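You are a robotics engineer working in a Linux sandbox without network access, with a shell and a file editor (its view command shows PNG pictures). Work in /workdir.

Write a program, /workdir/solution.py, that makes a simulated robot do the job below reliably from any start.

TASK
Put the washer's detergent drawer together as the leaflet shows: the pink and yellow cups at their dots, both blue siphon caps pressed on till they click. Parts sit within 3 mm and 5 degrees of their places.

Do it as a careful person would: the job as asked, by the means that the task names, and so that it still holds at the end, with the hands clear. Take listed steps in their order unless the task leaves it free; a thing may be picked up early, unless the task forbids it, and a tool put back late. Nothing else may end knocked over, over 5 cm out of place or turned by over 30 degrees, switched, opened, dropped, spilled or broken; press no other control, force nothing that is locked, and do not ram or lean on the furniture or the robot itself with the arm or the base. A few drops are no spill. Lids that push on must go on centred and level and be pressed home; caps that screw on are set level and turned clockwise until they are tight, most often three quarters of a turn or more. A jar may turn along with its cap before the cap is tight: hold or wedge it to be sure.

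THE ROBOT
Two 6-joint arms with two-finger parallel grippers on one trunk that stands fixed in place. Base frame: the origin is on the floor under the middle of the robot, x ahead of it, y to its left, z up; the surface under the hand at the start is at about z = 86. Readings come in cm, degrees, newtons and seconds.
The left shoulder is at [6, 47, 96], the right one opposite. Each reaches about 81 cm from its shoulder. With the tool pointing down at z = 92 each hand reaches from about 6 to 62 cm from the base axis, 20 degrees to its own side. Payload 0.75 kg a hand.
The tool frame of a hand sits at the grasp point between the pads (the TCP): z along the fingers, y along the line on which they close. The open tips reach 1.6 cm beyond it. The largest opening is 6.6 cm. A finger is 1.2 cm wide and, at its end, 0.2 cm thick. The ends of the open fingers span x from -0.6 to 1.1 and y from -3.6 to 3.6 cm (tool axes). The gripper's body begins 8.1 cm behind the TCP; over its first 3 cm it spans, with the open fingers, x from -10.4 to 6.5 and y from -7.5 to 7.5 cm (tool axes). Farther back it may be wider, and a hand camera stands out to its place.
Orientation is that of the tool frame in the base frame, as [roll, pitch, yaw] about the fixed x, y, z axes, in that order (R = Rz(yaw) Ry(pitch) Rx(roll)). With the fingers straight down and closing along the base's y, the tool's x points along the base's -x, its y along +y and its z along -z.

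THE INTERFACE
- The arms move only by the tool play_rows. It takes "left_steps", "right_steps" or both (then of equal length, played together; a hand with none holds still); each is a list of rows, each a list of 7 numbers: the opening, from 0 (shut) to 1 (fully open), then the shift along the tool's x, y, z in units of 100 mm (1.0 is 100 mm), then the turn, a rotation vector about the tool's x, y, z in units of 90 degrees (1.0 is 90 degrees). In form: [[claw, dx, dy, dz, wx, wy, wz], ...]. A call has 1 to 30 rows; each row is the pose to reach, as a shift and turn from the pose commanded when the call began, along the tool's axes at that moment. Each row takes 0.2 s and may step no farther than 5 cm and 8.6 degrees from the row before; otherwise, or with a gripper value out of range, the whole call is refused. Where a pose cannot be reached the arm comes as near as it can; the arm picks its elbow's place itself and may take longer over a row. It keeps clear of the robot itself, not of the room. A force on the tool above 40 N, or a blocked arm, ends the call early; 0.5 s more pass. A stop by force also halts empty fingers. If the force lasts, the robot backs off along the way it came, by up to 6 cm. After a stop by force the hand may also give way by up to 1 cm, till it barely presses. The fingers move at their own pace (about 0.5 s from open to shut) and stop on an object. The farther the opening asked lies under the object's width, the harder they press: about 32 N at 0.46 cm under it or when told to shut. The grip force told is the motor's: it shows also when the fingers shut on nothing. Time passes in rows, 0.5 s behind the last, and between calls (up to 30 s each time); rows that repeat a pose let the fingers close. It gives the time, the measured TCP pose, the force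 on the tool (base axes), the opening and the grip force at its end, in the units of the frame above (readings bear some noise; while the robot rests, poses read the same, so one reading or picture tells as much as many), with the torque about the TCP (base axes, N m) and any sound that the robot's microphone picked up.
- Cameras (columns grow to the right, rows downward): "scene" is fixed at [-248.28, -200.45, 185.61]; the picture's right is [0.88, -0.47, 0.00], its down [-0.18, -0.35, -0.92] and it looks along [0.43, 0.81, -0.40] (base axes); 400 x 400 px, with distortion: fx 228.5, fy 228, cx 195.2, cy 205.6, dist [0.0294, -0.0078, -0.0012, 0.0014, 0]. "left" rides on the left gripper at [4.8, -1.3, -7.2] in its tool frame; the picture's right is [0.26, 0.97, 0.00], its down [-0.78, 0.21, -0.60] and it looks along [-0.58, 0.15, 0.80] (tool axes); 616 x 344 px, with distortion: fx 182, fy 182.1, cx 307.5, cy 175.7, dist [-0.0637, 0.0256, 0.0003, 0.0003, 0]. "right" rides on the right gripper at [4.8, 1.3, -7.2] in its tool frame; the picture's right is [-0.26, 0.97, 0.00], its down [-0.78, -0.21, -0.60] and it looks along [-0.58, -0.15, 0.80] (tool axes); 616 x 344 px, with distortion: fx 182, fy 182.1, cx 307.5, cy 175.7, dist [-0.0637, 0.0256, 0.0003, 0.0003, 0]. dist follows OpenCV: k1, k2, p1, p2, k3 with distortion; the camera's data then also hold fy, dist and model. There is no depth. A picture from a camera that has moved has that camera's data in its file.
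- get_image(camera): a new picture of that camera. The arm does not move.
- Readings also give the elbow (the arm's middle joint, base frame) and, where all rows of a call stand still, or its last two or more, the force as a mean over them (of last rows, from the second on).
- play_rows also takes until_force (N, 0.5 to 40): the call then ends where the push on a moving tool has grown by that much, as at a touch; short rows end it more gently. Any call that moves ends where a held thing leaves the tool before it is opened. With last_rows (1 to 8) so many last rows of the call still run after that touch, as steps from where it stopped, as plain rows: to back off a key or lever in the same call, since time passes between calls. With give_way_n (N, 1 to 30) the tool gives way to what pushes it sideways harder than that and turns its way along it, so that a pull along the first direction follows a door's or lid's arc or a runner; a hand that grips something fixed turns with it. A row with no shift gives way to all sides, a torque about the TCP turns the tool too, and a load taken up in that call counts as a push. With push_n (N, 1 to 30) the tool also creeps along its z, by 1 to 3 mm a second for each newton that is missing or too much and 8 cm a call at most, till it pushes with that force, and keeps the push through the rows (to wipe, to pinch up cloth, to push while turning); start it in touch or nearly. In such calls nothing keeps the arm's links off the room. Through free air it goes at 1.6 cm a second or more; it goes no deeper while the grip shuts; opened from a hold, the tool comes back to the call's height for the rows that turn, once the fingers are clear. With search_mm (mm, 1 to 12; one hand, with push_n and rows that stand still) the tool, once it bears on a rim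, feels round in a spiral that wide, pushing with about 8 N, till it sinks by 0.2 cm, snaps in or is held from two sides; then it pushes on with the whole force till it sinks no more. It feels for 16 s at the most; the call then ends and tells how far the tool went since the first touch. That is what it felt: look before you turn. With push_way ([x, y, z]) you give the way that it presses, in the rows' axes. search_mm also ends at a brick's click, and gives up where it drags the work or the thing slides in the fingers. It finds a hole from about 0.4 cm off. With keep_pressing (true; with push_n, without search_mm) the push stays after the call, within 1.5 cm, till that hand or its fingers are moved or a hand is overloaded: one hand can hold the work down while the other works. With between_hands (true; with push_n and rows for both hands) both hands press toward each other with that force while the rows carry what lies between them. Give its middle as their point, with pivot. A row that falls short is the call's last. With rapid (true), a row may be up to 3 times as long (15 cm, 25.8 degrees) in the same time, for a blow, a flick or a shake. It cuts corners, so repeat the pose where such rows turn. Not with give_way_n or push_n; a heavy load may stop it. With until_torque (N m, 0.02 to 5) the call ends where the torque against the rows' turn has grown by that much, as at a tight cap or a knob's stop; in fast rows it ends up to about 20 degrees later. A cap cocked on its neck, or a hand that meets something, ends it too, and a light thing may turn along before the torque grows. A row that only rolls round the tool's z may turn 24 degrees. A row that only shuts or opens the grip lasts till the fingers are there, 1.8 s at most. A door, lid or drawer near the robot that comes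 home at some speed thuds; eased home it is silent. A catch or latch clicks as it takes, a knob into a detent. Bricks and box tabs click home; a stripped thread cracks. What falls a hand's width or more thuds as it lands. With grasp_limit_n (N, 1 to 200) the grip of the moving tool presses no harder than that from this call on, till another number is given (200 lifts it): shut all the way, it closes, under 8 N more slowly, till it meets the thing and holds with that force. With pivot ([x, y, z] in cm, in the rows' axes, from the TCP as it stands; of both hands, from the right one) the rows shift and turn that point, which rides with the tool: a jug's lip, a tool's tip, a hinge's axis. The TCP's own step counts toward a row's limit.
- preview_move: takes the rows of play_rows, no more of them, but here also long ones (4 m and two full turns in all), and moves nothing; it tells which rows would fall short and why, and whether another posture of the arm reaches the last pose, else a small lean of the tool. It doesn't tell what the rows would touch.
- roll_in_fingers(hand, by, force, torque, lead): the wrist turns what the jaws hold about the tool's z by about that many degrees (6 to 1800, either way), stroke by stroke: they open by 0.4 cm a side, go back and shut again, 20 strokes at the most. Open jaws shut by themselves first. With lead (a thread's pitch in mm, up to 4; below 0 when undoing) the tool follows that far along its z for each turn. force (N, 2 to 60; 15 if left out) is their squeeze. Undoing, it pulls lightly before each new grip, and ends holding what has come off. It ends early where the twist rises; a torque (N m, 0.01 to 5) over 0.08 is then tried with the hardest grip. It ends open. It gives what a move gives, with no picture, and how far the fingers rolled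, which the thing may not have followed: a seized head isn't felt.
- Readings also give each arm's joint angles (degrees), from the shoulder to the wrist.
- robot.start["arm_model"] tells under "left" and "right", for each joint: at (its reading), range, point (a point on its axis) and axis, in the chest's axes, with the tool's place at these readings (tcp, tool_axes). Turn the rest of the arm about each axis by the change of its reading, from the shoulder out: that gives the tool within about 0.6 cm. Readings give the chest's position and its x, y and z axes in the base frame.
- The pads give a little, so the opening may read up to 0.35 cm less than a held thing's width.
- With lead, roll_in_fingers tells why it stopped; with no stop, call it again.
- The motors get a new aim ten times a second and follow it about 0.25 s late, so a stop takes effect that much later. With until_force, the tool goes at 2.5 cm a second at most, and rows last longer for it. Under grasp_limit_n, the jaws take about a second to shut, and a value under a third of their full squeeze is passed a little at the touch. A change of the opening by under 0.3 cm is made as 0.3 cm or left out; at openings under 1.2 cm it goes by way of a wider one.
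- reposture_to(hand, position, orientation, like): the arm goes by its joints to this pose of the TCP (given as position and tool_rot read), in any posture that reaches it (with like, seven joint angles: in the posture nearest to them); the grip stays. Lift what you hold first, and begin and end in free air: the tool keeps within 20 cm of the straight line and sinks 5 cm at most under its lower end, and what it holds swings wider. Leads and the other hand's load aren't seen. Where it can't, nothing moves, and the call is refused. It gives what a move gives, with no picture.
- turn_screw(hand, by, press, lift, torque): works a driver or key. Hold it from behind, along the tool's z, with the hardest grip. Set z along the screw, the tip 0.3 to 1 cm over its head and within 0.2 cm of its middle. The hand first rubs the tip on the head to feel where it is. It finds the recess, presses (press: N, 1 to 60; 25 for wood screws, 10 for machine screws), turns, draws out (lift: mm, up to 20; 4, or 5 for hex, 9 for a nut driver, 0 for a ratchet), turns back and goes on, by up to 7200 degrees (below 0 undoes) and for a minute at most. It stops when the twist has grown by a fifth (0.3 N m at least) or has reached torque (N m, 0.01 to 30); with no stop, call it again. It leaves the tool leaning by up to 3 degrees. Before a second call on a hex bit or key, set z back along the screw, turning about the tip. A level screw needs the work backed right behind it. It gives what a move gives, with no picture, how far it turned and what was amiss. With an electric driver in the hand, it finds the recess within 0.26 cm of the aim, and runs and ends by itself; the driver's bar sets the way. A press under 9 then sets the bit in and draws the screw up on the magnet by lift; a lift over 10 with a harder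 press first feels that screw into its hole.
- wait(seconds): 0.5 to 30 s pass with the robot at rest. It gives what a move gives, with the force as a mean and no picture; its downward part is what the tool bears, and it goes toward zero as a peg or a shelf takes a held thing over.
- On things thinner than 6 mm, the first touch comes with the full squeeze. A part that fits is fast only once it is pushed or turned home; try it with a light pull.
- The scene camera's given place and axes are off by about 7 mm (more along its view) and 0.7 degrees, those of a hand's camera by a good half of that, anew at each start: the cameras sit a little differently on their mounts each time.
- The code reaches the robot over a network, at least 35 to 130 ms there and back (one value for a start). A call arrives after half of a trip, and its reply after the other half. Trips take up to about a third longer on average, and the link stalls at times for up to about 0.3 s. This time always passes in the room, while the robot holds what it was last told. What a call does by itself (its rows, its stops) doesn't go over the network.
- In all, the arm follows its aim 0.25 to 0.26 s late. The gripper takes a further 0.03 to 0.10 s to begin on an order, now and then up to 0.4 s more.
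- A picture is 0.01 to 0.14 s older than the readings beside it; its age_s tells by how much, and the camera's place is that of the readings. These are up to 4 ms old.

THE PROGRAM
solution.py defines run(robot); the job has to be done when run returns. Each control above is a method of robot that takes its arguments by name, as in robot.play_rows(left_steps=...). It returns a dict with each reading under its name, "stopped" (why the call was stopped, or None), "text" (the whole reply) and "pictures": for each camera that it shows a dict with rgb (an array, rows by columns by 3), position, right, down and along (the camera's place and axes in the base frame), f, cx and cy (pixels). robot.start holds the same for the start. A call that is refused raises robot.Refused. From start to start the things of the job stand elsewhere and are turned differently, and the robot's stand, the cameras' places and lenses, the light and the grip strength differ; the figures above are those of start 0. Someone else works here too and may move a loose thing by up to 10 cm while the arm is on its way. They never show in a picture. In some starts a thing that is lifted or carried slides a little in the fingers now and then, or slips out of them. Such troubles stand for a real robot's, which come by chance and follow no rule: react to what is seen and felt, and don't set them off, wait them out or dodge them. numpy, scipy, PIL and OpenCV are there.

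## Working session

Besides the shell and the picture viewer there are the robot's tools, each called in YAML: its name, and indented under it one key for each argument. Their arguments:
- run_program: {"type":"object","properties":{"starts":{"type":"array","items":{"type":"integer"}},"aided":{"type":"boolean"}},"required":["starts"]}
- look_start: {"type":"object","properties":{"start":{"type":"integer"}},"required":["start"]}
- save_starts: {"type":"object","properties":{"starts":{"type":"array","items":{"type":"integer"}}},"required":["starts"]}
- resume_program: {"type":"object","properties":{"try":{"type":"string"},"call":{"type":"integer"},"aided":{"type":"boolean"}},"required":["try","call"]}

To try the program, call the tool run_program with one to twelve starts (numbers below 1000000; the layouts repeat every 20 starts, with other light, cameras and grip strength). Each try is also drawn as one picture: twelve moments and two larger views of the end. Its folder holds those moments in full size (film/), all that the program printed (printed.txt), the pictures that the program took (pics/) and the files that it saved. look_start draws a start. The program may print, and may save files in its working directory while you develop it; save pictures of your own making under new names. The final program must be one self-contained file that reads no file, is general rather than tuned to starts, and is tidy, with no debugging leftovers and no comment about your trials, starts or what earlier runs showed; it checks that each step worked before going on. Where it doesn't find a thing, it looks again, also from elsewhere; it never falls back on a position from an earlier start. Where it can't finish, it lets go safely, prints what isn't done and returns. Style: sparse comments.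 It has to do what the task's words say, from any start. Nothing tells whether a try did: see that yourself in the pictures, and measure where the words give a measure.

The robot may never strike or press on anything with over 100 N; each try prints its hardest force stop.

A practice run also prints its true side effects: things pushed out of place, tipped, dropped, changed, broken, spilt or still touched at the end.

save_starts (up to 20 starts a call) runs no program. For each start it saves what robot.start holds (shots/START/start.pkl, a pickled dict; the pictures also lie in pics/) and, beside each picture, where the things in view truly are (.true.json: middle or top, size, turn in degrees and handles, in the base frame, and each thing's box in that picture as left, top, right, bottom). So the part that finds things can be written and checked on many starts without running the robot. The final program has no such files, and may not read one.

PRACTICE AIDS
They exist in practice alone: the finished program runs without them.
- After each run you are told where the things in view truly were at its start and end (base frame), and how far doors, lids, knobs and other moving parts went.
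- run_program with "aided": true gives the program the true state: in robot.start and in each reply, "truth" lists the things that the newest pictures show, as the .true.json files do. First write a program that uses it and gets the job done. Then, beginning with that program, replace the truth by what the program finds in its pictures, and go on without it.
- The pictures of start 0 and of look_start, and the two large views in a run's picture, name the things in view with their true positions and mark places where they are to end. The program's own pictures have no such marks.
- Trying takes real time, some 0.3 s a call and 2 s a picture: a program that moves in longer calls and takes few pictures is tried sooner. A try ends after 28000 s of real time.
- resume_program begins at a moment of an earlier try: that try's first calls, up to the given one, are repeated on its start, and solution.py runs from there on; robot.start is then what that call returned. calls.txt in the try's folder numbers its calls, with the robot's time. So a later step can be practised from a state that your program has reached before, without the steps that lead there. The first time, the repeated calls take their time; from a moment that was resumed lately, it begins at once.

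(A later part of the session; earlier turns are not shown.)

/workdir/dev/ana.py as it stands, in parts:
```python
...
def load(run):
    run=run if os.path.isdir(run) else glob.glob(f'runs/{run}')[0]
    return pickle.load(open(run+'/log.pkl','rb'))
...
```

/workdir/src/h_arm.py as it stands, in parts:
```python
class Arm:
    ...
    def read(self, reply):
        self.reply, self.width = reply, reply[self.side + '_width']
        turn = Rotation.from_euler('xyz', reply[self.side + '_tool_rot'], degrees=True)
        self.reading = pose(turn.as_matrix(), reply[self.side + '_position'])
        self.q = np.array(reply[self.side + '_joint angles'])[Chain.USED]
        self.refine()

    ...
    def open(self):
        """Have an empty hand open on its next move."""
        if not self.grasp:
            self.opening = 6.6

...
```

```bash
cd /workdir && cat src/i_plan.py src/m_plan.py
```

```text
@lru_cache(None)
def hand_points(opening):
    """Points on the fingers and the gripper's body in the tool frame, and the room each needs."""
    fingers = [[x, side * (opening / 2 + y), 1.6 - t] for t in (0, 0.5, 1, 1.5, 2, 2.7, 3.4, 4.2, 5, 6, 7, 8, 9) for side in (-1, 1)
               for x in (-0.07 - 0.35 * t, 0.39, 0.84 + 0.21 * t + 0.8 * (t > 5.5)) for y in (0, min(0.26 + 0.41 * t, 2.8))]
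    body = [[x, y, z] for x0, x1, half, z0, z1 in ((-2.6, 2.4, 7.6, -10.1, -7.6), (-10.8, -3, 3, -13.7, -9.7), (3, 6.6, 2, -9.2, -7.1))
            for x in np.linspace(x0, x1, int((x1 - x0) / 1.5) + 2) for y in np.linspace(-half, half, int(half / 0.75) + 2) for z in (z0, z1)]
    return np.array(fingers + body), np.r_[[0.05] * len(fingers), [0.6] * len(body)]


class Scene:
    """Obstacles: (kind, pose) pairs, the bench, and the clutter behind the line x = back."""

    def __init__(self, items, back):
        self.items, self.back = items, back
        self.solids = [(inv(T), apply(T, kind.middle), kind.radius, kind.bulk) for kind, T in items]

    def plus(self, *items):
        return Scene(self.items + list(items), self.back)

    def gaps(self, P, cap=3.0):
        x, z = P[:, 0] - self.back, P[:, 2] - BENCH
        gap = np.minimum(cap, np.minimum(np.maximum(11 - x, z - 20), np.maximum(2 - x, z - 4.5)))
        for to_local, middle, radius, boxes in self.solids:
            near = np.linalg.norm(P - middle, axis=1) < radius + cap
            if near.any():
                gap[near] = np.minimum(gap[near], gap_to(apply(to_local, P[near]), boxes))
        return gap

    def room(self, chain, q, opening, load=None):
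        """Clearance of the fingers and their load, and of the rest of the arm, beyond what they need."""
        elbow, wrist, T = chain.joints(q)
        points, need = hand_points(round(opening, 1))
        if load is not None:
            points, need = np.vstack([points, load]), np.r_[need, np.zeros(len(load))]
        P = apply(T, points)
        gap = np.minimum(self.gaps(P), P[:, 2] - BENCH - 0.1) - need
        links = np.vstack([wrist + np.linspace(0, 8, 4)[:, None] * T[:3, 2], np.linspace(wrist, elbow, 14)])
        return gap[need < 0.5].min(), min(gap[need > 0.5].min(), self.gaps(links, 7.0).min() - 4.0)


def raised(chain, T, rise):
    """Joint angles for a pose lifted by rise, drawn in toward the shoulder as far as that takes."""
    inward = unit((chain.shoulder - T[:3, 3]) * [1, 1, 0])
    for back in np.arange(0, 30, 1.5):
        q = chain.ik(shift(rise * Z + back * inward) @ T)
        if q is not None and q[2] - chain.crook > 16 and q[4] < chain.limits[4, 1] - 2:
            return q
    return None


def route(arm, goal, scene, load):
    """The shortest of some paths in joint angles that keeps clear of the scene."""
    chain, start = arm.chain, arm.angles()
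    ends = [chain.fk(q) for q in (start, goal)]
    near = [min(scene.room(chain, q, arm.span(), load)) - 0.25 for q in (start, goal)]

    def samples(path):
        return np.vstack([np.linspace(a, b, int(np.abs((b - a) / [2, 2, 2, 4, 4, 8]).max()) + 2) for a, b in zip([start, *path], path)])

    def shortfall(path):
        worst = 0
        for q in samples(path):
            at = chain.fk(q)[:3, 3]
            need = min(2.0, *[gap + 0.2 * np.linalg.norm(at - T[:3, 3]) for gap, T in zip(near, ends)])
            worst = max(worst, need - min(scene.room(chain, q, arm.span(), load)))
            if worst > best[0]:
                break
        return worst

    def roundabout():
        for _ in range(400):
            vias = [raised(chain, shift(RNG.normal(0, RNG.choice([2, 6, 12]), 3) * [1, 1, 0]) @ T, RNG.uniform(0, 16)) for T in ends]
            if best[0] > 0.6 and all(q is not None for q in vias):
                yield [*vias, goal]

    paths, low = [[goal]], min(T[2, 3] for T in ends)
    for height in low + np.array([2.5, 5, 8, 12, 17, 23, 29]):
        a, b = [raised(chain, T, max(0, height - T[2, 3])) for T in ends]
        if a is not None and b is not None:
            between_ends = (a + b) / 2
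            paths += [[a, goal], [b, goal], [a, b, goal]] + [[a, between_ends + [0, -lean, lean, 0, 0, 0], b, goal] for lean in (10, 25)]
    paths.sort(key=lambda path: np.abs(np.diff([start, *path], axis=0) / [2, 2, 2, 4, 4, 8]).max(1).sum())
    best = 3, None
    for path in chain_of(paths, roundabout()):
        worst = shortfall(path)
        if worst < best[0] - 0.05:
            best = worst, path
        if worst <= 0:
            break
    if best[0] > 1.5:
        raise Trouble('no free way for the arm')
    return best[1]


def aimed(yaw, tilt, point):
    return pose(rot(Z, yaw) @ rot(Y, 180 - tilt), point)


def vantages(arm, point, distance, scene, way, load):
    """Postures, easiest first, from which the camera sees a point clear of the fingers; if given, looking along way."""
    ray = unit([-0.22, 0, 1])
    T = np.array([aimed(yaw, tilt, point) for yaw in range(0, 360, 15) for tilt in range(-30, 46, 15)]) @ shift(-arm.lens[:3, 3] - distance * ray)
    wanted, leeway = (unit([0.3, 0, -1]), 25) if way is None else (unit(way), 12)
    q = arm.chain.solve(T)
    cost = arm.chain.strain(q) + (np.degrees(np.arccos(np.clip(T[:, :3, :3] @ ray @ wanted, -1, 1))) / leeway) ** 2
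    return ((cost[k], q[k]) for k in np.argsort(cost) if cost[k] < np.inf and min(scene.room(arm.chain, q[k], 6.6, load)) > 2)


@lru_cache(64)
def variants(kind, options, rolls):
    """For each grasp in every turn and roll: the level tool pose, the rolled one, and what the roll costs."""
    level = np.array([[turn @ g.tool for turn in kind.turns for _ in rolls] for g in options])
    tools = np.array([[turn @ (g.rolled(roll) if roll else g.tool) for turn in kind.turns for roll in rolls] for g in options])
    return level, tools, np.tile(np.abs(rolls) / 4, len(kind.turns))


class Holds:
    """The ways in which arms can hold a part at a pose and lift it by rise; cost is by arm, grasp and variant."""

    def __init__(self, arms, kind, T, rise, picking, scene=None, options=None):
        self.grasps = options or kind.grasps
        level, tools, extra = variants(kind, tuple(self.grasps), kind.rolls if picking else (0,))
        self.arms, self.tools, self.slack = arms, T @ tools, NARROW if picking else RELEASE
        self.scene = scene.plus((kind, T)) if scene and picking else scene
        self.low, self.high = [np.array([arm.chain.solve(shift(h * Z) @ self.tools) for arm in arms]) for h in (0, rise)]
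        slope, lean = np.abs((T @ level)[..., 2, 1]), np.degrees(np.arccos(np.clip(-self.tools[..., 2, 2], -1, 1)))
        self.cost = np.array([arm.chain.strain(a) + arm.chain.strain(b) for arm, a, b in zip(arms, self.low, self.high)]) / 2
        self.cost += np.where((slope < 0.25) & (lean < np.where(self.tools[..., 2, 0] > 0, 50, 61)), (lean / 35) ** 2 + 60 * slope ** 2 + extra, np.inf)
        self.bound, self.checked = self.cost.min(2), {}

    def check(self, a, g):
        """Raise the bound for an arm and grasp to the cost of its best variant that keeps clear; gives that tool pose."""
        if (a, g) not in self.checked:
            best, chain, opening = (np.inf, None), self.arms[a].chain, self.grasps[g].width + self.slack
            for v in np.argsort(self.cost[a, g]):
                if self.cost[a, g, v] >= best[0]:
                    break
                fingers, body = self.scene.room(chain, self.low[a, g, v], opening)
                cost = self.cost[a, g, v] + 2 * max(0, 1.2 - body) + 2 * max(0, 0.3 - fingers)
                if min(fingers, body) > 0 and cost < best[0] and min(self.scene.room(chain, self.high[a, g, v], opening)) > 0:
                    best = cost, self.tools[g, v]
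            self.bound[a, g], self.checked[a, g] = best
        return self.checked[a, g]


class Held:
    """The one hold of a part that is in a hand already."""

    def __init__(self, arms, kind):
        self.arms, self.grasps, self.scene, self.checked = arms, kind.grasps, None, {}
        self.bound = np.array([[0 if arm.grasp is grasp else np.inf for grasp in self.grasps] for arm in arms])


Way = namedtuple('Way', 'cost arm grasp tools', defaults=[None] * 3)


def best_way(*ends, extra=0):
    """The cheapest arm and grasp that serve all the given holds; those without a scene are not checked for room."""
    while True:
        total = sum(end.bound for end in ends) + extra
        a, g = np.unravel_index(total.argmin(), total.shape)
        if total[a, g] == np.inf:
            return Way(np.inf)
        unchecked = [end for end in ends if end.scene and (a, g) not in end.checked]
        if not unchecked:
            return Way(total[a, g], ends[0].arms[a], ends[0].grasps[g], [end.checked.get((a, g)) for end in ends])
        unchecked[0].check(a, g)


class Planner:
    """Chooses the next pick and place: a part to its seat, or else a move that makes that easier."""
    EASY, HARD, DETOUR = 6.5, 20, 10

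    def __init__(self, arms, loose, seated, seats, field, penalty, held=None):
        """loose holds poses on the bench by name; seated and the open seats are in the shell's frame."""
        self.arms, self.loose, self.seated, self.seats, self.field = arms, loose, seated, seats, field
        self.penalty, self.held, self.memo = penalty, held, {}

    def scene(self, state, *but):
        poses = dict(state)
        if 'shell' not in but:
            poses.update({n: state['shell'] @ T for n, T in self.seated.items()})
        return Scene([(KINDS[n], T) for n, T in poses.items() if n not in but and T is not self.loose.get(self.held)], self.field[1])

    def holds(self, name, T, rise, picking, state, but=()):
        """Holds of a thing at T; checked for room among state, if that is given."""
        if name == self.held and T is self.loose[name]:
            return Held(self.arms, KINDS[name])
        key = name, T.tobytes(), picking, but
        if state is self.loose and key in self.memo:
            return self.memo[key]
        scene = state and self.scene(state, name, *but)
        if state and name == 'shell':
            scene = scene.plus(*[(KINDS[n], T @ seat) for n, seat in self.seated.items()])
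        found = Holds(self.arms, KINDS[name], T, rise, picking, scene)
        if self.held and name == 'shell':
            found.bound[[bool(arm.grasp) for arm in self.arms]] = np.inf
        if state is self.loose:
            self.memo[key] = found
        return found

    def seating(self, name, state, check, mover=None):
        """The way from a part's place to its seat. Unless check is set, room is only checked where mover does not matter."""
        T, seat = state[name], state['shell'] @ self.seats[name]
        if check:
            ends = self.holds(name, T, 3, True, state), self.holds(name, seat, 6, False, state)
        else:
            ends = (self.holds(name, T, 3, True, None if mover == name else self.loose, (mover,)),
                    self.holds(name, seat, 6, False, None if mover == 'shell' else self.loose, (mover,)))
        sideways = np.array([np.inf if KINDS[name] is CAP and abs(grasp.tilt) > 45 else 0 for grasp in KINDS[name].grasps])
        return best_way(*ends, extra=self.penalty[name] + sideways)

    def handling(self, name):
        """What it costs, in a state, to pick a part up so that it can be stood somewhere."""
        standing = [self.holds(name, T, 3, False, None).bound for T in self.spots(name, KINDS[name].drops, 40)]
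        extra = self.penalty[name] + (np.min(standing, 0) if standing else 0)
        return lambda state, check: best_way(self.holds(name, state[name], 3, True, state if check else None), extra=extra).cost

    def later(self, name, state):
        others = [n for n in self.seats if n != name and n in state and tipped(state[n]) < 30]
        return sum(min(self.DETOUR, self.seating(n, state, False, 'shell').cost) for n in others)

    def spots(self, name, rests, count, near=()):
        """Free poses on the bench, anywhere or near given ones; for the shell, those to which it can slide."""
        kind, here, scene = KINDS[name], self.loose[name], self.scene(self.loose, name)
        x0, x1, y0, y1 = self.field
        sliding = kind is SHELL
        close = min(1.0, scene.gaps(apply(here, kind.skin)).min() - 0.1) if sliding else 0
        for _ in range(25 * count * bool(rests)):
            T = shift([RNG.uniform(x0, x1), RNG.uniform(y0, y1), 0]) @ spin(RNG.uniform(0, 360)) @ rests[RNG.integers(len(rests))]
            if near:
                T = near[RNG.integers(len(near))]
                T = shift(T[:3, 3] + RNG.normal(0, 2, 3) * [1, 1, 0]) @ spin(RNG.normal(0, 12)) @ pose(T[:3, :3])
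            P = apply(T, kind.skin)
            if P[:, 0].min() < x0 + (3.5 if kind is CAP else -1.2 if kind.radius > 7 else 1) or P[:, 0].max() > x1 or sliding and angle(T[:3, 0], here[:3, 0]) > 140:
                continue
            if scene.gaps(P).min() > (1.5 if sliding else 2.5) and (not sliding or all(
                    scene.gaps(apply(between(here, T, f), kind.skin)).min() > close for f in np.linspace(0.05, 0.95, 14))):
                yield T
                count -= 1
                if not count:
                    return

    def gliding(self, T):
        """By arm and grasp: infinity unless the joints can follow the shell's slide to T without a jump."""
        tools = sweep(self.loose['shell'], T)[:, None] @ np.array([grasp.tool for grasp in SHELL.grasps])
        paths = [(arm.chain, arm.chain.solve(tools)) for arm in self.arms]
        return np.array([np.where((np.abs(np.diff(q, axis=0)) < 50).all((0, 2)), chain.strain(q).max(0) / 4, np.inf) for chain, q in paths])

    def glides(self, T, way):
        scene, chain = self.scene(self.loose, 'shell'), way.arm.chain
        return all(min(scene.room(chain, q, 1)) > 0.3 for q in chain.solve(sweep(self.loose['shell'], T) @ way.grasp.tool)[1:])

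    def detour(self, mover, rests, after, fee):
        """The best spot for mover, by the cost of taking it there and of what comes after: (total, mover, way, spot)."""
        here, kind = self.loose[mover], KINDS[mover]
        pick = self.holds(mover, here, 3, True, self.loose)

        def total(T, check):
            extra = self.penalty[mover] * (mover != self.held) + (self.gliding(T) if kind is SHELL else 0)
            way = best_way(pick, self.holds(mover, T, 3, False, self.loose if check else None), extra=extra)
            if way.cost == np.inf or check and kind is SHELL and not self.glides(T, way):
                return np.inf,
            far = np.linalg.norm((T - here)[:3, 3]) / 40
            return fee + 0.6 * way.cost + far + after({**self.loose, mover: kind.settled(T)}, check), mover, way, T

        best = np.inf,
        for attempt in range(4 * (best_way(pick).cost < np.inf)):
            spots = self.spots(mover, rests, 60, best[3:]) if best[0] < np.inf else self.spots(mover, rests, 300)
            for bound, T in sorted(((total(T, False)[0], T) for T in spots), key=first)[:60]:
                if bound < best[0] - 0.3:
                    best = min(best, total(T, True), key=first)
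            if attempt and best[0] < np.inf:
                break
        return best

    def aside(self, name):
        return self.best([self.detour(name, KINDS[name].rests[::-1], lambda state, check: 0, 0)], name)

    def choose(self, name, blind=False):
        """The thing to move next, the way, and its spot on the bench (None for the seat). A blind cap is only laid down anew."""
        kind, loose = KINDS[name], self.loose
        if self.held not in (None, name):
            return self.aside(self.held)
        way = Way(np.inf) if blind else self.seating(name, loose, True)
        options = [(way.cost, name, way, None)]
        if way.cost > self.EASY and not blind:
            options.append(self.detour(name, kind.drops, lambda state, check: self.seating(name, state, check, name).cost, 5))
            options.append(self.detour('shell', SHELL.drops, lambda state, check: self.seating(name, state, check, 'shell').cost +
                                       self.later(name, state), 3 - self.later(name, loose)))
        if min(options, key=first)[0] > self.HARD:
            handling = self.handling(name)
            now = np.inf if blind or self.held else handling(loose, True)
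            near = [n for n in loose if n in ('shell', *self.seats) and np.linalg.norm((loose[n] - loose[name])[:3, 3]) < 25]
            for other in [name] if self.held else near:
                lying = tipped(loose[other]) > 30
                option = self.detour(other, KINDS[other].rests[1:] if lying else KINDS[other].drops, handling, 3 * (other != name))
                if option[0] < now - 1:
                    options.append((option[0] + self.HARD - 8, *option[1:]))
        if min(options, key=first)[0] == np.inf:
            options += [self.detour(mover, KINDS[mover].drops, lambda state, check: RNG.uniform(0, 2) + np.linalg.norm(
                (state[name] - state['shell'])[:3, 3]) / 4, 0) for mover in (name, 'shell')]
        return self.best(options, name)

    @staticmethod
    def best(options, name):
        best = min(options, key=first)
        if best[0] == np.inf:
            raise Trouble(f'no way to handle the {name}')
        return best[1:]
```

```bash
cd /workdir && cat src/k_world.py src/l_crew.py src/g_belief.py
```

```text
class World:
    """What is known of the arms and the things, kept up to date from pictures."""
    WORK, SHEET = (18, 68, -28, 48), (25, 65, -62, -24)

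    def __init__(self, robot):
        self.belief = Belief()
        self.arms = tuple(Arm(robot, side, self.belief) for side in ('left', 'right'))
        self.things = {name: Thing(name, kind, self.belief) for name, kind in KINDS.items()}
        self.shell, self.dots = self.things['shell'], None

    def known(self, *but):
        return [t for t in self.things.values() if t.found() and t not in but]

    def screens(self, arm, thing, *but, near=False):
        to_camera = inv(arm.camera())
        others = [(to_camera @ t.pose(), t.kind) for t in self.known(thing, *but)]
        if near:
            def cone(T, kind):
                middle = apply(T, kind.middle)
                return middle, np.degrees(np.arcsin(min(1, (kind.radius + 1) / np.linalg.norm(middle))))
            axis, half = cone(to_camera @ thing.pose(), thing.kind)
            others = [other for other in others if angle(axis, cone(*other)[0]) < half + cone(*other)[1]]
        return [(T, kind.shape.boxes) for T, kind in others]

    @staticmethod
    def relation(arm, thing):
        return lambda: inv(arm.camera()) @ thing.pose(), np.r_[arm.slots(), arm.mount, thing.slots()]

    def track(self, arm, view, thing, jolt=None):
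        """Update a thing from a view. Gives the agreement, or None if too little of it shows. It may have moved by jolt."""
        relation, screens = self.relation(arm, thing), self.screens(arm, thing, near=True)
        T, cov = self.belief.expect(*relation)
        if Sighting(view, thing.kind.shape, T, screens).count < max(15, 0.15 * len(thing.kind.shape.outline(inv(T)[:3, 3])[0])):
            return None
        score, _, found = rate(view, thing.kind, T, cov, screens)
        for sigmas in () if jolt is None else (jolt, 2.5 * jolt):
            other, _, moved = rate(view, thing.kind, T, cov + thing.scatter(*sigmas), screens)
            if other > max(score + 0.07, 1.35 * score * (thing.carrier is arm), FAIR if sigmas is jolt else GOOD):
                thing.doubt(*sigmas)
                score, found = other, moved
            if score > GOOD:
                break
        if jolt is not None and thing.carrier is arm and score < GOOD:
            turned = [thing.pose() @ inv(thing.local()) @ shift(PAD) @ pose(rot(Y, a)) @ shift(-PAD) @ thing.local() for a in (-45, -30, -15, 15, 30, 45)]
            other, _, moved = max((rate(view, thing.kind, inv(arm.camera()) @ S, cov + thing.scatter(*jolt), screens) for S in turned), key=first)
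            if other > max(score + 0.1, GOOD):
                thing.put(arm.eye() @ moved[0], arm, *jolt)
                score, found = other, moved
                note('TURNED', thing.name)
        elif jolt is not None and thing.carrier is not arm and score < SURE - 0.05:
            A = self.belief.slope(*relation)[1][:, arm.offsets]
            other, _, moved = rate(view, thing.kind, T, cov + A @ A.T + thing.scatter(*jolt), screens)
            if other > max(score + 0.12, SURE):
                self.belief.fade(arm.offsets, 1, np.eye(6))
                thing.doubt(*jolt)
                score, found = other, moved
                note('RECAL', thing.name)
        if thing.kind.twins and not thing.carrier and not thing.sided:
            A = block_diag(*[thing.kind.twins[0][:3, :3]] * 2)
            other, _, moved = rate(view, thing.kind, T @ thing.kind.twins[0], A.T @ cov @ A + spread(0.3, 0.3, 0, 0, 0, 3), screens)
            thing.lead = min(0.4, thing.lead + (score - other) * (max(score, other) > GOOD))
            if thing.lead < -0.05 and other > max(score, GOOD):
                thing.rest(arm.camera() @ moved[0], 1, 4)
                score, found, thing.lead = other, moved, 0
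                note('TWIN', thing.name)
        if score > (GOOD if jolt is None else FAIR):
            self.belief.absorb(*relation, *found[:3])
        return score

    def search(self, arm, view, thing, area, beat):
        """Look for a thing anywhere in an area of the bench, and move it there if it scores over beat."""
        riders = [t for t in self.things.values() if t.carrier is thing]
        kind, camera, screens = thing.kind, arm.camera(), self.screens(arm, thing, *riders)
        thing.sided = thing is self.shell and bool(self.dots)
        if thing.sided:
            kind = kind.laden([(t.kind, t.local()) for t in riders])
        poses, gate, block = [], self.things['gate'], self.things['block']
        slots = [shift([x, 0, 0.5]) for x in (-2.3, 2.3)]
        if kind is BLOCK:
            poses = [gate.pose() @ inv(slot) for slot in slots if gate.found() and not gate.carrier]
        elif kind is STRAINER:
            poses = [block.pose() @ slot for slot in slots if block.found()]
            poses = [T for T in poses if not gate.found() or np.linalg.norm((T - gate.pose())[:3, 3]) > 2]
        if kind not in (BLOCK, STRAINER) or thing.last is not None:
            poses += candidates(view, camera, kind, area, screens)
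        poses += [T for T in (thing.last, thing.pose() if thing.found() else None) if T is not None]
        if thing.sided:
            poses = [T if T[:3, 0] @ poses[-1][:3, 0] > 0 else T @ thing.kind.twins[0] for T in poses]
        if kind is GATE:
            screens = self.screens(arm, thing, block) + [(inv(camera), np.array([[0, 99, -99, 99, 0, BENCH + 1.7]]))]
        doubt = np.sqrt(np.trace(self.belief.expect(arm.camera, np.r_[arm.slots(), arm.mount])[1][3:5, 3:5]))
        score, T = detect(view, camera, np.clip(doubt, 0.5, 3), kind, poses, screens)
        if score <= max(beat, 0.55 * (kind is CAP)):
            return 0
        thing.rest(T, 2, 10, score > SURE)
        relation = self.relation(arm, thing)
        found = fit(view, kind.shape, inv(camera) @ T, spread(0.1, 0.1, 0.1, 0.5, 0.5, 0.5), screens)
        if found:
            self.belief.absorb(*relation, *found[:3])
        thing.score, thing.lead = score, 0.05
        return score

    def scan(self, arm, wanted=None):
        """One picture: follow what is known, and search for what is unknown or in doubt."""
        view = arm.picture()
        for thing in sorted(self.known(), key=lambda t: -t.score):
            score = self.track(arm, view, thing)
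            if score is not None and score < FAIR:
                thing.score, thing.lead = min(thing.score - 0.05, SURE - 0.05), thing.lead / 2
        for thing in wanted or self.things.values():
            if thing.carrier is None and thing.score < SURE:
                self.search(arm, view, thing, self.SHEET if thing.kind is LEAFLET else self.WORK, max(GOOD, thing.score + 0.02 + max(0, thing.lead) / 2))
        return view


FAIR, GOOD, SURE = 0.3, 0.38, 0.5


class Crew(World):
    """Moves the arms about the bench and takes the pictures that find the things."""
    LOOKOUTS = ((1, 0, 8, 26, -12, 31), (1, -5, 22, 22, -30, 32), (1, 10, 15, 35, -8, 27),
                (0, 0, 8, 26, 16, 31), (0, 0, 15, 36, 14, 26), (0, -10, 5, 28, 6, 22))

    def __init__(self, robot):
        super().__init__(robot)
        self.field, self.busy = (20, 60, -20, 40), None

    def scene(self, *but):
        return Scene([(t.kind, t.pose()) for t in self.known(*but) if not isinstance(t.carrier, Arm)], self.field[1])

    def held(self, arm):
        return next((t for t in self.known() if t.carrier is arm), None)

    def load(self, arm):
        thing = self.held(arm)
        return thing and apply(thing.local(), thing.kind.skin)

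    @staticmethod
    def home(arm):
        inward = -25 * np.sign(arm.chain.shoulder[1])
        return arm.chain.ik(aimed(inward, 0, [*(arm.chain.shoulder + 22 * rot(Z, inward)[:, 0])[:2], BENCH + 32]))

    def travel(self, arm, goal):
        """Take an arm to joint angles, the other one out of the way first."""
        if self.busy not in (None, arm):
            self.park()
        self.busy = arm
        for _ in range(3):
            if arm.follow(route(arm, goal, self.scene(), self.load(arm)), hold=1):
                return
            if self.held(arm) and arm.empty():
                raise Lost(f'the {self.held(arm).name} slipped out')
        raise Trouble('the arm is blocked')

    def park(self):
        if self.busy:
            self.travel(self.busy, self.home(self.busy))
        self.busy = None

    def rise(self):
        """Lift both hands above everything on the bench, with nothing known of it yet."""
        for arm in self.arms:
            T = arm.pose()
            outward = unit((T[:3, 3] - arm.chain.shoulder) * [1, 1, 0])
            leaning = pose(rot(np.cross(outward, Z), 20) @ T[:3, :3], T[:3, 3])
            arm.follow([raised(arm.chain, leaning, BENCH + 31 - T[2, 3])])
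        for arm in self.arms:
            arm.follow([self.home(arm)])

    def overview(self, side, yaw, tilt, x, y, height, wanted=None):
        arm = self.arms[side]
        arm.open()
        q = raised(arm.chain, aimed(yaw, tilt, [x, y, BENCH + height]), 0)
        if q is not None and min(self.scene().room(arm.chain, q, 6.6, self.load(arm))) > 1.5:
            self.travel(arm, q)
            self.view = self.scan(arm, wanted)

    def survey(self):
        self.rise()
        for place in self.LOOKOUTS:
            self.overview(*place)
        P = np.vstack([apply(t.pose(), t.kind.skin) for t in self.known() if t.kind is not LEAFLET])
        self.field = self.front_edge(P[:, 0].min()), P[:, 0].max(), P[:, 1].min(), P[:, 1].max() + 5
        note('FIELD', np.array(self.field), P[:, 0].min())
        if self.things['leaflet'].score < SURE:
            self.overview(1, -15, 25, 20, -35, 35, [self.things['leaflet']])

    def front_edge(self, nearest):
        """Where the bench ends: at a step in brightness a little in front of the nearest thing."""
        G = np.mgrid[nearest - 5:nearest + 2:0.25, -20:40:2, BENCH:BENCH + 1][..., 0].transpose(1, 2, 0)
        uv = self.view.project(apply(inv(self.busy.camera()), G))
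        light, shown = np.log(self.view.pick(self.view.smooth.mean(2), uv) + 5), self.view.open_at(uv)
        rise = np.percentile((light[4:] - light[:-4]) * (shown[4:] & shown[:-4]), 65, axis=1)
        return G[np.flatnonzero(rise > 0.7 * rise.max()).max() + 1, 0, 0] if rise.max() > 0.15 else nearest

    def look(self, arm, *things):
        """One picture to update some things; gives how well each agreed."""
        self.view = arm.picture()
        return [self.track(arm, self.view, t, np.array(t.jolt())) for t in things]

    def expect(self, arm, *things):
        scores = self.look(arm, *things)
        for thing, score in zip(things, scores):
            if score is not None and score < FAIR:
                thing.forget()
                raise Lost(f'the {thing.name} is not where it was')
        return scores

    def inspect(self, point, distance, way=None):
        """Point a camera at a spot; gives its arm, or None if none gets there."""
        scene = self.scene()
        options = [(cost + (arm is not self.busy) + 4 * bool(arm.grasp), arm, q) for arm in self.arms
                   for cost, q in islice(vantages(arm, point, distance, scene, way, self.load(arm)), 1)]
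        if options:
            _, arm, q = min(options, key=first)
            arm.open()
            self.travel(arm, q)
            return arm

    def locate(self, thing):
        """Find a thing: from round its last place, then from all over the bench. Tells whether it did."""
        wanted = [self.things['block']] * (thing.kind is STRAINER) + [thing]

        def views():
            for distance, way in ((22, None), (18, [0.3, 0.5, -1]), (18, [0.3, -0.5, -1])) * (thing.last is not None):
                arm = self.inspect(apply(thing.last, thing.kind.middle), distance, way)
                yield arm and self.scan(arm, wanted)
            yield from (self.overview(*place, wanted) for place in self.LOOKOUTS[::-1])

        for count, _ in enumerate(views()):
            note('LOCATE', thing.name, count, float(thing.score))
            if thing.score > (SURE if count < 2 else GOOD):
                return True
        return False


class Belief:
    """One Kalman filter over the arms' errors and the poses of all things."""
    NOISE = spread(0.02, 0.02, 0.02, 0.15, 0.15, 0.15)

    def __init__(self):
        self.x, self.P = np.zeros(0), np.zeros((0, 0))

    def slot(self, cov):
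        self.x, self.P = np.r_[self.x, np.zeros(len(cov))], block_diag(self.P, cov)
        return np.arange(len(self.x) - len(cov), len(self.x))

    def fade(self, slot, keep, cov):
        self.x[slot] *= keep
        self.P[slot] *= keep
        self.P[:, slot] *= keep
        self.P[np.ix_(slot, slot)] += cov

    def slope(self, model, slots):
        T, J = model(), np.zeros((6, len(self.x)))
        for k in np.unique(slots):
            self.x[k] += 1e-3
            J[:, k] = log6(inv(T) @ model()) / 1e-3
            self.x[k] -= 1e-3
        return T, J

    def expect(self, model, slots):
        T, J = self.slope(model, slots)
        return T, J @ self.P @ J.T + self.NOISE

    def absorb(self, model, slots, T, H, pull):
        before = self.x.copy()
        for _ in range(2):
            now, J = self.slope(model, slots)
            gain = self.P @ J.T @ np.linalg.inv(np.eye(6) + H @ (J @ self.P @ J.T + self.NOISE))
            self.x = before + gain @ (pull - H @ (log6(inv(T) @ now) - J @ (self.x - before)))
        self.P = self.P - gain @ H @ J @ self.P
        self.P = (self.P + self.P.T) / 2


class Thing:
    """A part whose pose is held relative to its carrier: the bench (None), a hand or another thing."""

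    def __init__(self, name, kind, belief):
        self.name, self.kind, self.belief = name, kind, belief
        self.slot = belief.slot(np.eye(6))
        self.base = self.carrier = self.last = None
        self.score, self.lead, self.sided = 0, 0, False  # lead: evidence against its look-alike pose

    def found(self):
        return self.base is not None and (not isinstance(self.carrier, Thing) or self.carrier.found())

    def forget(self):
        self.last = self.kind.settled(self.pose())
        self.base, self.carrier, self.score, self.lead, self.sided = None, None, 0, 0, False

    def local(self):
        return self.base @ exp6(self.belief.x[self.slot])

    def pose(self):
        return self.carrier.pose() @ self.local() if self.carrier else self.local()

    def middle(self):
        return apply(self.pose(), self.kind.middle)

    def slots(self):
        return np.r_[self.slot, self.carrier.slots()] if self.carrier else self.slot

    def put(self, local, carrier, *sigmas):
        self.base, self.carrier = local, carrier
        self.doubt(*sigmas, keep=0)

    def rest(self, T, far, turned, firm=True):
        self.put(self.kind.settled(T), None, far, far, *((0.03, 0.15, 0.15) if firm else (0.6, 2, 2)), turned)

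    def scatter(self, *sigmas):
        """Covariance of the pose from deviations along the carrier's axes, turning about the pads or its own middle."""
        R, t = self.base[:3, :3], self.base[:3, 3]
        lever = t - PAD if isinstance(self.carrier, Arm) else -R @ self.kind.middle
        A = block_diag(R.T, R.T)
        A[:3, 3:] = R.T @ np.radians(np.cross(np.eye(3), lever).T)
        return A @ spread(*sigmas) @ A.T

    def jolt(self):
        """How far the thing may have moved unnoticed."""
        if isinstance(self.carrier, Arm):
            return 0.3, 0.03, 0.3, 1, 7, 1
        return (0.15, 0.15, 0.3, 3, 3, 2) if self.carrier else (0.6, 0.6, 0, 0, 0, 4)

    def doubt(self, *sigmas, keep=1):
        self.belief.fade(self.slot, keep, self.scatter(*sigmas))
```

```bash
cd /workdir && dev/n.sh runs/017_start33 "PLAN|TROUBLE|TURNED|RECAL|TWIN|LOCATE|snap|thud" 150 | head -90; cat dev/n.sh; ls runs/017_start33
```

```text
#!/bin/bash
# usage: n.sh RUN [pattern]  -> compact notes
grep -E "${2:-.}" runs/$1/notes.txt | grep -Ev "^(left_|right_|time_s|left joints|right joints|chest|heard)" | sed 's/  */ /g; s/\[ /[/g; s/ \]/]/g; s/\b0\././g' | cut -c1-${3:-150}
calls.txt
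film
film.png
log.pkl
notes.txt
pics
printed.txt
solution.pygrep: runs/runs/017_start33/notes.txt: No such file or directory
```

```bash
cd /workdir && dev/n.sh 017_start33 "PLAN|TROUBLE|TURNED|RECAL|TWIN|LOCATE|snap|thud" 130 | head -90
```

```text
[21] PLAN pink pink .49 left 5 4.60 None
[47] PLAN yellow yellow .98 left 15 4.60 None
[49] TROUBLE the yellow is not where it was
[52] LOCATE yellow 0 .60
[52] PLAN yellow yellow 1.28 left -10 4.60 None
[88] PLAN cap 1 cap 1 .38 right 90 3.70 [27.83 -9.51]
[106] PLAN cap 1 cap 1 3.45 left -55 1.90 [29.17 11.3]
[128] PLAN cap 1 cap 1 .10 left 0 1.90 None
[160] REPLY None ['heard: snap']
[169] PLAN cap 2 cap 2 .00 left 90 1.90 [30.26 6.3]
[186] PLAN cap 2 cap 2 3.63 left -50 1.90 [29.09 7.73]
[204] PLAN cap 2 cap 2 .67 left 10 1.90 None
[246] REPLY None ['heard: snap']
[252] PLAN cover shell 1.03 right 20 .30 [32.74 .66]
[265] PLAN cover cover 1.02 right 10 1.40 None
[291] PLAN gate gate .07 right 5 1.40 None
[319] PLAN strainer strainer 2.12 right 30 1.40 None
[347] PLAN panel panel .05 right 5 1.40 None
[381] PLAN panel panel 2.23 left 0 1.40 None
[397] TROUBLE the shell is not where it was
[401] LOCATE shell 0 .00
[404] LOCATE shell 1 .00
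[406] LOCATE shell 2 .00
[409] LOCATE shell 3 .00
[411] LOCATE shell 4 .00
[413] LOCATE shell 5 .00
[416] LOCATE shell 6 .00
[418] LOCATE shell 7 .00
[420] LOCATE shell 8 .00
[420] TROUBLE the shell cannot be found
[423] LOCATE shell 0 .00
[426] LOCATE shell 1 .00
[428] LOCATE shell 2 .00
[431] LOCATE shell 3 .00
[433] LOCATE shell 4 .00
[435] LOCATE shell 5 .00
[438] LOCATE shell 6 .00
[440] LOCATE shell 7 .00
[442] LOCATE shell 8 .00
[442] TROUBLE the shell cannot be found
[445] LOCATE shell 0 .00
[448] LOCATE shell 1 .00
[450] LOCATE shell 2 .00
[453] LOCATE shell 3 .00
[455] LOCATE shell 4 .00
[457] LOCATE shell 5 .00
[460] LOCATE shell 6 .00
[462] LOCATE shell 7 .00
[464] LOCATE shell 8 .00
[464] TROUBLE the shell cannot be found
[467] LOCATE shell 0 .00
[470] LOCATE shell 1 .00
[472] LOCATE shell 2 .00
[475] LOCATE shell 3 .00
[477] LOCATE shell 4 .00
[479] LOCATE shell 5 .38
[479] PLAN panel panel 3.23 left 0 1.40 None
[482] TROUBLE the shell is not where it was
[485] LOCATE shell 0 .00
[487] LOCATE shell 1 .00
[490] LOCATE shell 2 .00
[492] LOCATE shell 3 .00
[494] LOCATE shell 4 .00
[496] LOCATE shell 5 .47
[496] PLAN panel panel 5.15 left 0 1.40 None
[545] TROUBLE the panel does not go in
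[545] PLAN panel panel .02 left 0 1.40 [40.54 27.74]
[552] PLAN panel panel .49 left -15 1.40 None
[560] TROUBLE the grip on the panel missed
[562] PLAN panel panel .53 left 15 1.40 None
[597] PLAN panel panel .55 left 15 1.40 None
[609] REPLY None ['heard: thud']
[610] TROUBLE the panel slipped out
[613] LOCATE panel 0 .00
[615] LOCATE panel 1 .00
[617] LOCATE panel 2 .00
[619] LOCATE panel 3 .00
[621] LOCATE panel 4 .38
[621] PLAN panel shell .01 left 0 .30 [42.38 10.67]
[637] PLAN panel shell .00 left 0 .30 [42.16 26.3]
[648] TROUBLE the grip on the shell missed
[650] PLAN panel shell .77 left 20 .30 [42.74 13.15]
[661] TROUBLE the grip on the shell missed
[663] PLAN panel shell 1.50 left 0 .30 [42.57 11.73]
[680] LOCATE panel 0 .00
[680] LOCATE panel 1 .00
[680] LOCATE panel 2 .00
[682] LOCATE panel 3 .40
[682] PLAN panel shell 1.50 left 0 .30 [42.51 14.49]
[697] PLAN panel shell 1.50 left 0 .30 [42.85 21.49]
```

View /workdir/runs/017_start33/film.png

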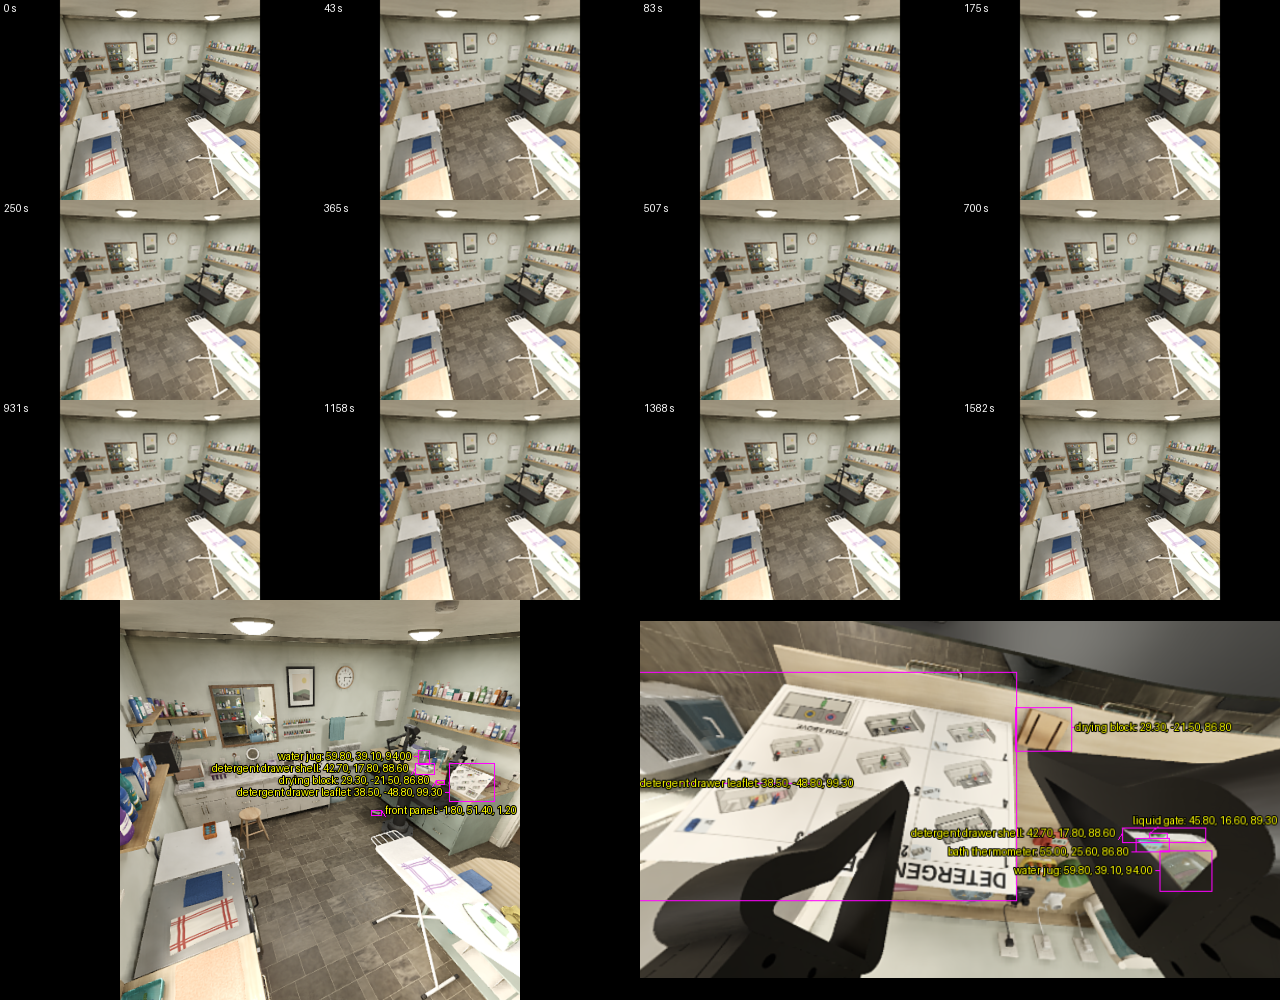

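```bash
cd /workdir && dev/n.sh 017_start33 "^\[(34[7-9]|3[5-9][0-9])\] (PLAN|TROUBLE|GO|SITS|width|grip|look|REPLY)" 170 | head -50; cat dev/last.py; sed -n 1,60p dev/harness.py
```

```text
[347] look ['advance', 'sits'] strainer .49 [-.22 .04 .06 -.86 1.19 .93]
[347] SITS strainer .49 [-.21 .02 .09 -.91 1.15 .96]
[347] PLAN panel panel .05 right 5 1.40 None
[349] look ['take', 'expect'] panel .44 [.23 .23 .08 .4 -.51 .16]
[351] look ['take', 'expect'] panel .44 [.02 .1 .18 .34 -.21 .08]
[353] look ['move', 'take'] panel .48 [-.01 .06 .06 .23 -.03 .01]
[353] grip miss [. -.12 -.04 -.11 .27 .09]
[354] width 1.37 1.40 27.00
[356] look ['place', 'move'] panel .46 [.09 -.14 -.02 -1.43 -.93 -.43]
[358] look ['fit_in', 'expect'] shell .51 [.03 -.49 -.73 -.9 .08 .05]
[359] look ['move', 'fit_in'] shell .68 [-.11 .05 . .18 .03 .08] panel .61 [-.08 -.07 .03 -.83 .52 -.]
[361] look ['insert', 'go'] shell .60 [-.01 .08 .12 .34 .03 -.11] panel .59 [-.01 -.02 .02 -.19 .09 -.03]
[361] GO panel [5.99 -1. 1.] miss [.04 -.04 .3] [-.01 .04 .16] F .20
[363] look ['passed', 'go'] shell .61 [-.02 .01 -.01 .1 -.04 .] panel .59 [.01 -.69 .09 -6.06 -.23 1.07]
[363] GO panel [5 -1 1] miss [-.05 -.1 .94] [-4.85 -.65 1.39] F 8.00
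[366] look ['insert', 'go'] shell .65 [-.03 -.04 -.03 -.07 -.02 .14] panel .59 [-.01 -.02 .02 -.17 -.01 .02]
[366] GO panel [5.99 -1. 1.] miss [.05 -.11 -.03] [-.48 .15 -.06] F -2.00
[368] look ['passed', 'go'] shell .59 [-.02 .02 .06 .07 -.04 -.14] panel .59 [-.01 -.03 .01 -.23 .07 .06]
[368] GO panel [5 -1 1] miss [-.07 -.22 -.12] [-.69 .18 .15] F 1.00
[370] look ['passed', 'go'] shell .65 [-.07 -. .09 .08 . -.06] panel .60 [. -.01 .01 -.1 -.03 -.1]
[370] GO panel [4.1 .9 .] miss [. -.04 -.33] [-.62 -.02 .23] F -.20
[372] look ['passed', 'go'] shell .61 [.01 -. -.02 .11 .15 .07] panel .58 [-. -.01 .01 -.11 .01 -.03]
[372] GO panel [2 0 0] miss [-.08 -.15 .01] [-.61 -.14 .05] F .30
[374] look ['passed', 'go'] shell .62 [. .03 .02 .03 .08 -.02] panel .57 [-. -.22 -.04 -1.75 .04 -.24]
[374] GO panel [0 0 0] miss [-.08 -.12 .42] [-1.51 .08 -.03] F 8.80
[377] look ['sits', 'expect'] shell .61 [-.04 -.02 -.01 -.03 -.09 .13]
[378] look ['advance', 'sits'] panel .61 [.41 -.25 .47 -2.42 -5.11 .04]
[378] SITS panel .61 [.4 -.24 .48 -2.4 -5.11 .03]
[380] look ['sits', 'expect'] shell .64 [-.14 -.08 -.09 -.14 .06 .24]
[381] look ['advance', 'sits'] panel .56 [.69 .21 .02 .97 -5.54 -.87]
[381] SITS panel .56 [1.07 -.04 .55 -1.47 -10.62 -.69]
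[381] PLAN panel panel 2.23 left 0 1.40 None
[384] look ['take', 'expect'] panel .54 [.56 -.16 -.43 -.11 -1.01 -.12]
[386] look ['take', 'expect'] panel .44 [-.21 -.25 .14 -.28 2.08 -.05]
[388] look ['move', 'take'] panel .44 [.02 -.19 -.14 -.03 .35 -.24]
[388] grip miss [.12 -.08 -.29 -.56 -.36 -.31]
[390] look ['move', 'take'] panel .44 [.01 -.15 -.03 .08 .19 .03]
[390] grip miss [.23 -.15 .12 -.18 .18 .02]
[392] look ['move', 'take'] panel .44 [-. -.17 -.02 -.06 .21 .02]
[392] grip miss [.16 -.07 .01 -.28 .2 .]
[393] width 1.48 1.40 22.10
[395] look ['place', 'move'] panel .38 [-.08 .11 -.06 .95 .89 -.31]
[397] look ['fit_in', 'expect'] shell .14 [-.02 -.29 .1 -.31 .05 .02]
[397] TROUBLE the shell is not where it was
# usage: last.py RUN [n ...]  -> sheet of pictures with overlays (default: last 4)
exec(open('dev/ana.py').read())
L=load(sys.argv[1]); P=pics(L)
args=[a for a in sys.argv[2:] if a.lstrip('-').isdigit()]; flags=[a for a in sys.argv[2:] if a not in args]
sel=[e for e in P if str(e['n']) in args] or P[-4:]
ims=[]
for e in sel:
    J,arm=after(L,e); A=before(e)[1]; v=A.picture(); arm.q=A.q; arm.reading=A.reading
    sc=2.2 if 'z' in flags else 1.3
    im=big(v,sc) if 'raw' in flags else draw(J,arm,v,sc)
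    if "z" in flags: im=crop(im,np.array([308,165])*sc,*((520,400) if "s" in flags else (800,520)))
    ims.append(im)
sheet(ims,(3 if "s" in flags else 2) if len(ims)>1 else 1,labels=[f"{e['n']} {e['tag'][-40:]}" for e in sel])


# ---- development harness (not part of the final program) ----
import pickle, base64, zlib, traceback, time as _time
LOG = []
class Recorder:
    def __init__(self, robot):
        self._r, self.start, self.Refused, self.n, self.truth, self.pic, self.t = robot, robot.start, robot.Refused, 0, robot.start.get('truth'), None, 0
    def __getattr__(self, name):
        def call(**kw):
            r = getattr(self._r, name)(**kw)
            self.n += 1; self.t = r.get('time_s', self.t)
            if r.get('truth'): self.truth = r['truth']
            if name == 'get_image':
                p = dict(r['pictures'][kw['camera']]); p['rgb'] = cv2.imencode('.png', p['rgb'])[1].tobytes(); self.pic = p
                LOG.append(dict(k='pic', n=self.n, side=kw['camera'], pic=p, truth=r.get('truth'), pre=snap(), tag=caller()))
            else:
                LOG.append(dict(k='move', n=self.n, name=name, kw=kw, tag=caller(), reply={k: v for k, v in r.items() if k not in ('pictures',)}))
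                odd = [l for l in r['text'].split('\n') if any(w in l.lower() for w in ('sound', 'heard', 'click', 'thud'))]
                if r.get('stopped') or odd: note('REPLY', r.get('stopped'), odd)
            return r
        return call
def caller():
    return '/'.join(f.name for f in traceback.extract_stack() if f.filename.endswith('solution.py') and f.name not in ('call', 'caller', 'run', 'send', 'picture', 'wrapped', 'main'))
JOB = None
def snap():
    J = JOB
    if J is None or not hasattr(J, 'things'): return None
    ref = lambda c: None if c is None else ('arm', c.side) if isinstance(c, Arm) else ('thing', c.name)
    plain = lambda o, skip: {k: v for k, v in vars(o).items() if k not in skip}
    return pickle.dumps(dict(x=J.belief.x, P=J.belief.P,
        arms=[{**plain(a, ('robot', 'belief', 'chain', 'reply')), 'grasp': a.grasp and next((n, k.grasps.index(a.grasp)) for n, k in KINDS.items() if a.grasp in k.grasps), 'reply': {k: v for k, v in a.reply.items() if k not in ('pictures', 'truth', 'arm_model')}, 'chain': vars(a.chain)} for a in J.arms],
        things={n: {**plain(t, ('belief', 'kind', 'carrier')), 'carrier': ref(t.carrier)} for n, t in J.things.items()},
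        job={**plain(J, ('belief', 'arms', 'things', 'shell', 'busy', 'robot', 'view')), 'busy': ref(J.busy)}))
def oldgrasp(d,n,k):
    if 'penalty' in d['job'] or not n.startswith('cap') or k<6: return k
    return next(i for i,g in enumerate(CAP.grasps) if g.width<2 and g.tilt==[-55,-55,55,60,65,70,90,-90][k-6])
def restore(blob, robot, cls):
    d = pickle.loads(blob); J = cls.__new__(cls); J.belief = Belief(); J.belief.x, J.belief.P = d['x'].copy(), d['P'].copy(); J.arms = []; J.things = {}
    for v in d['arms']:
        a = Arm.__new__(Arm); a.wood = []; vars(a).update(v); a.chain = Chain.__new__(Chain); vars(a.chain).update(v['chain']); a.robot, a.belief = robot, J.belief; a.grasp = v.get('grasp') and KINDS[v['grasp'][0]].grasps[oldgrasp(d,*v['grasp'])]; J.arms.append(a)
    J.arms = tuple(J.arms)
    for n, v in d['things'].items():
        t = Thing.__new__(Thing); t.sided=False; t.lead=0; vars(t).update(v); t.kind, t.belief = KINDS[n], J.belief; J.things[n] = t
    deref = lambda c: None if c is None else J.arms[c[1] == 'right'] if c[0] == 'arm' else J.things[c[1]]
    for t in J.things.values(): t.carrier = deref(t.carrier)
    J.penalty = {name: np.zeros((2, len(kind.grasps))) for name, kind in KINDS.items()}; J.released, J.presses, J.troubles, J.doubts, J.dots = set(), [], [], {}, None; vars(J).update(d['job']); J.busy = deref(J.busy); J.shell = J.things['shell']; J.robot = robot
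    return J
NOTES = []
def note(*a):
    NOTES.append(f'[{REC.n}] ' + ' '.join(np.array2string(x, precision=2, suppress_small=True, max_line_width=200) if isinstance(x, np.ndarray) else f'{x:.2f}' if isinstance(x, float) else str(x) for x in a))
def mark(name): LOG.append(dict(k='mark', n=REC.n, name=name, state=snap())); note('MARK', name)
_look = Crew.look
def wrapped(self, arm, *things):
    before = [t.pose() for t in things]; a0 = arm.pose()
    r = _look(self, arm, *things); LOG[-1]['post'] = snap(); LOG[-1]['scores'] = dict(zip([t.name for t in things], r))
    note('look', LOG[-1]['tag'].split('/')[-3:-1], *[x for t, s, T in zip(things, r, before) for x in (t.name, s if s is None else float(s), log6(inv(inv(a0) @ T) @ inv(arm.pose()) @ t.pose()))])
    return r
Crew.look = wrapped
def develop(robot, cls, body, blob=None):
```

```bash
cd /workdir && export OMP_NUM_THREADS=1 && python dev/last.py 017_start33 372 374 378 381 395 397 z s && python - <<'E'
exec(open('dev/ana.py').read())
L=load('017_start33')
for e in L:
    if e['k']=='pic' and e['n'] in (372,374,377,381,392,395,397,401) and e.get('truth'):
        print(e['n'],[(t['name'],t.get('middle'),t.get('turn_deg',t.get('turn'))) for t in e['truth'] if any(w in t['name'] for w in ('shell','panel'))])
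E
```

```text
372 [('detergent drawer shell', None, None), ('front panel', None, None)]
374 [('detergent drawer shell', None, None), ('front panel', None, None)]
377 [('detergent drawer shell', None, None), ('front panel', None, None)]
381 [('detergent drawer shell', None, None), ('front panel', None, None)]
392 [('detergent drawer shell', None, None), ('front panel', None, None)]
395 [('detergent drawer shell', None, None), ('front panel', None, None)]
397 [('detergent drawer shell', None, None), ('front panel', None, None)]
401 [('detergent drawer shell', None, None), ('front panel', None, None)]
```

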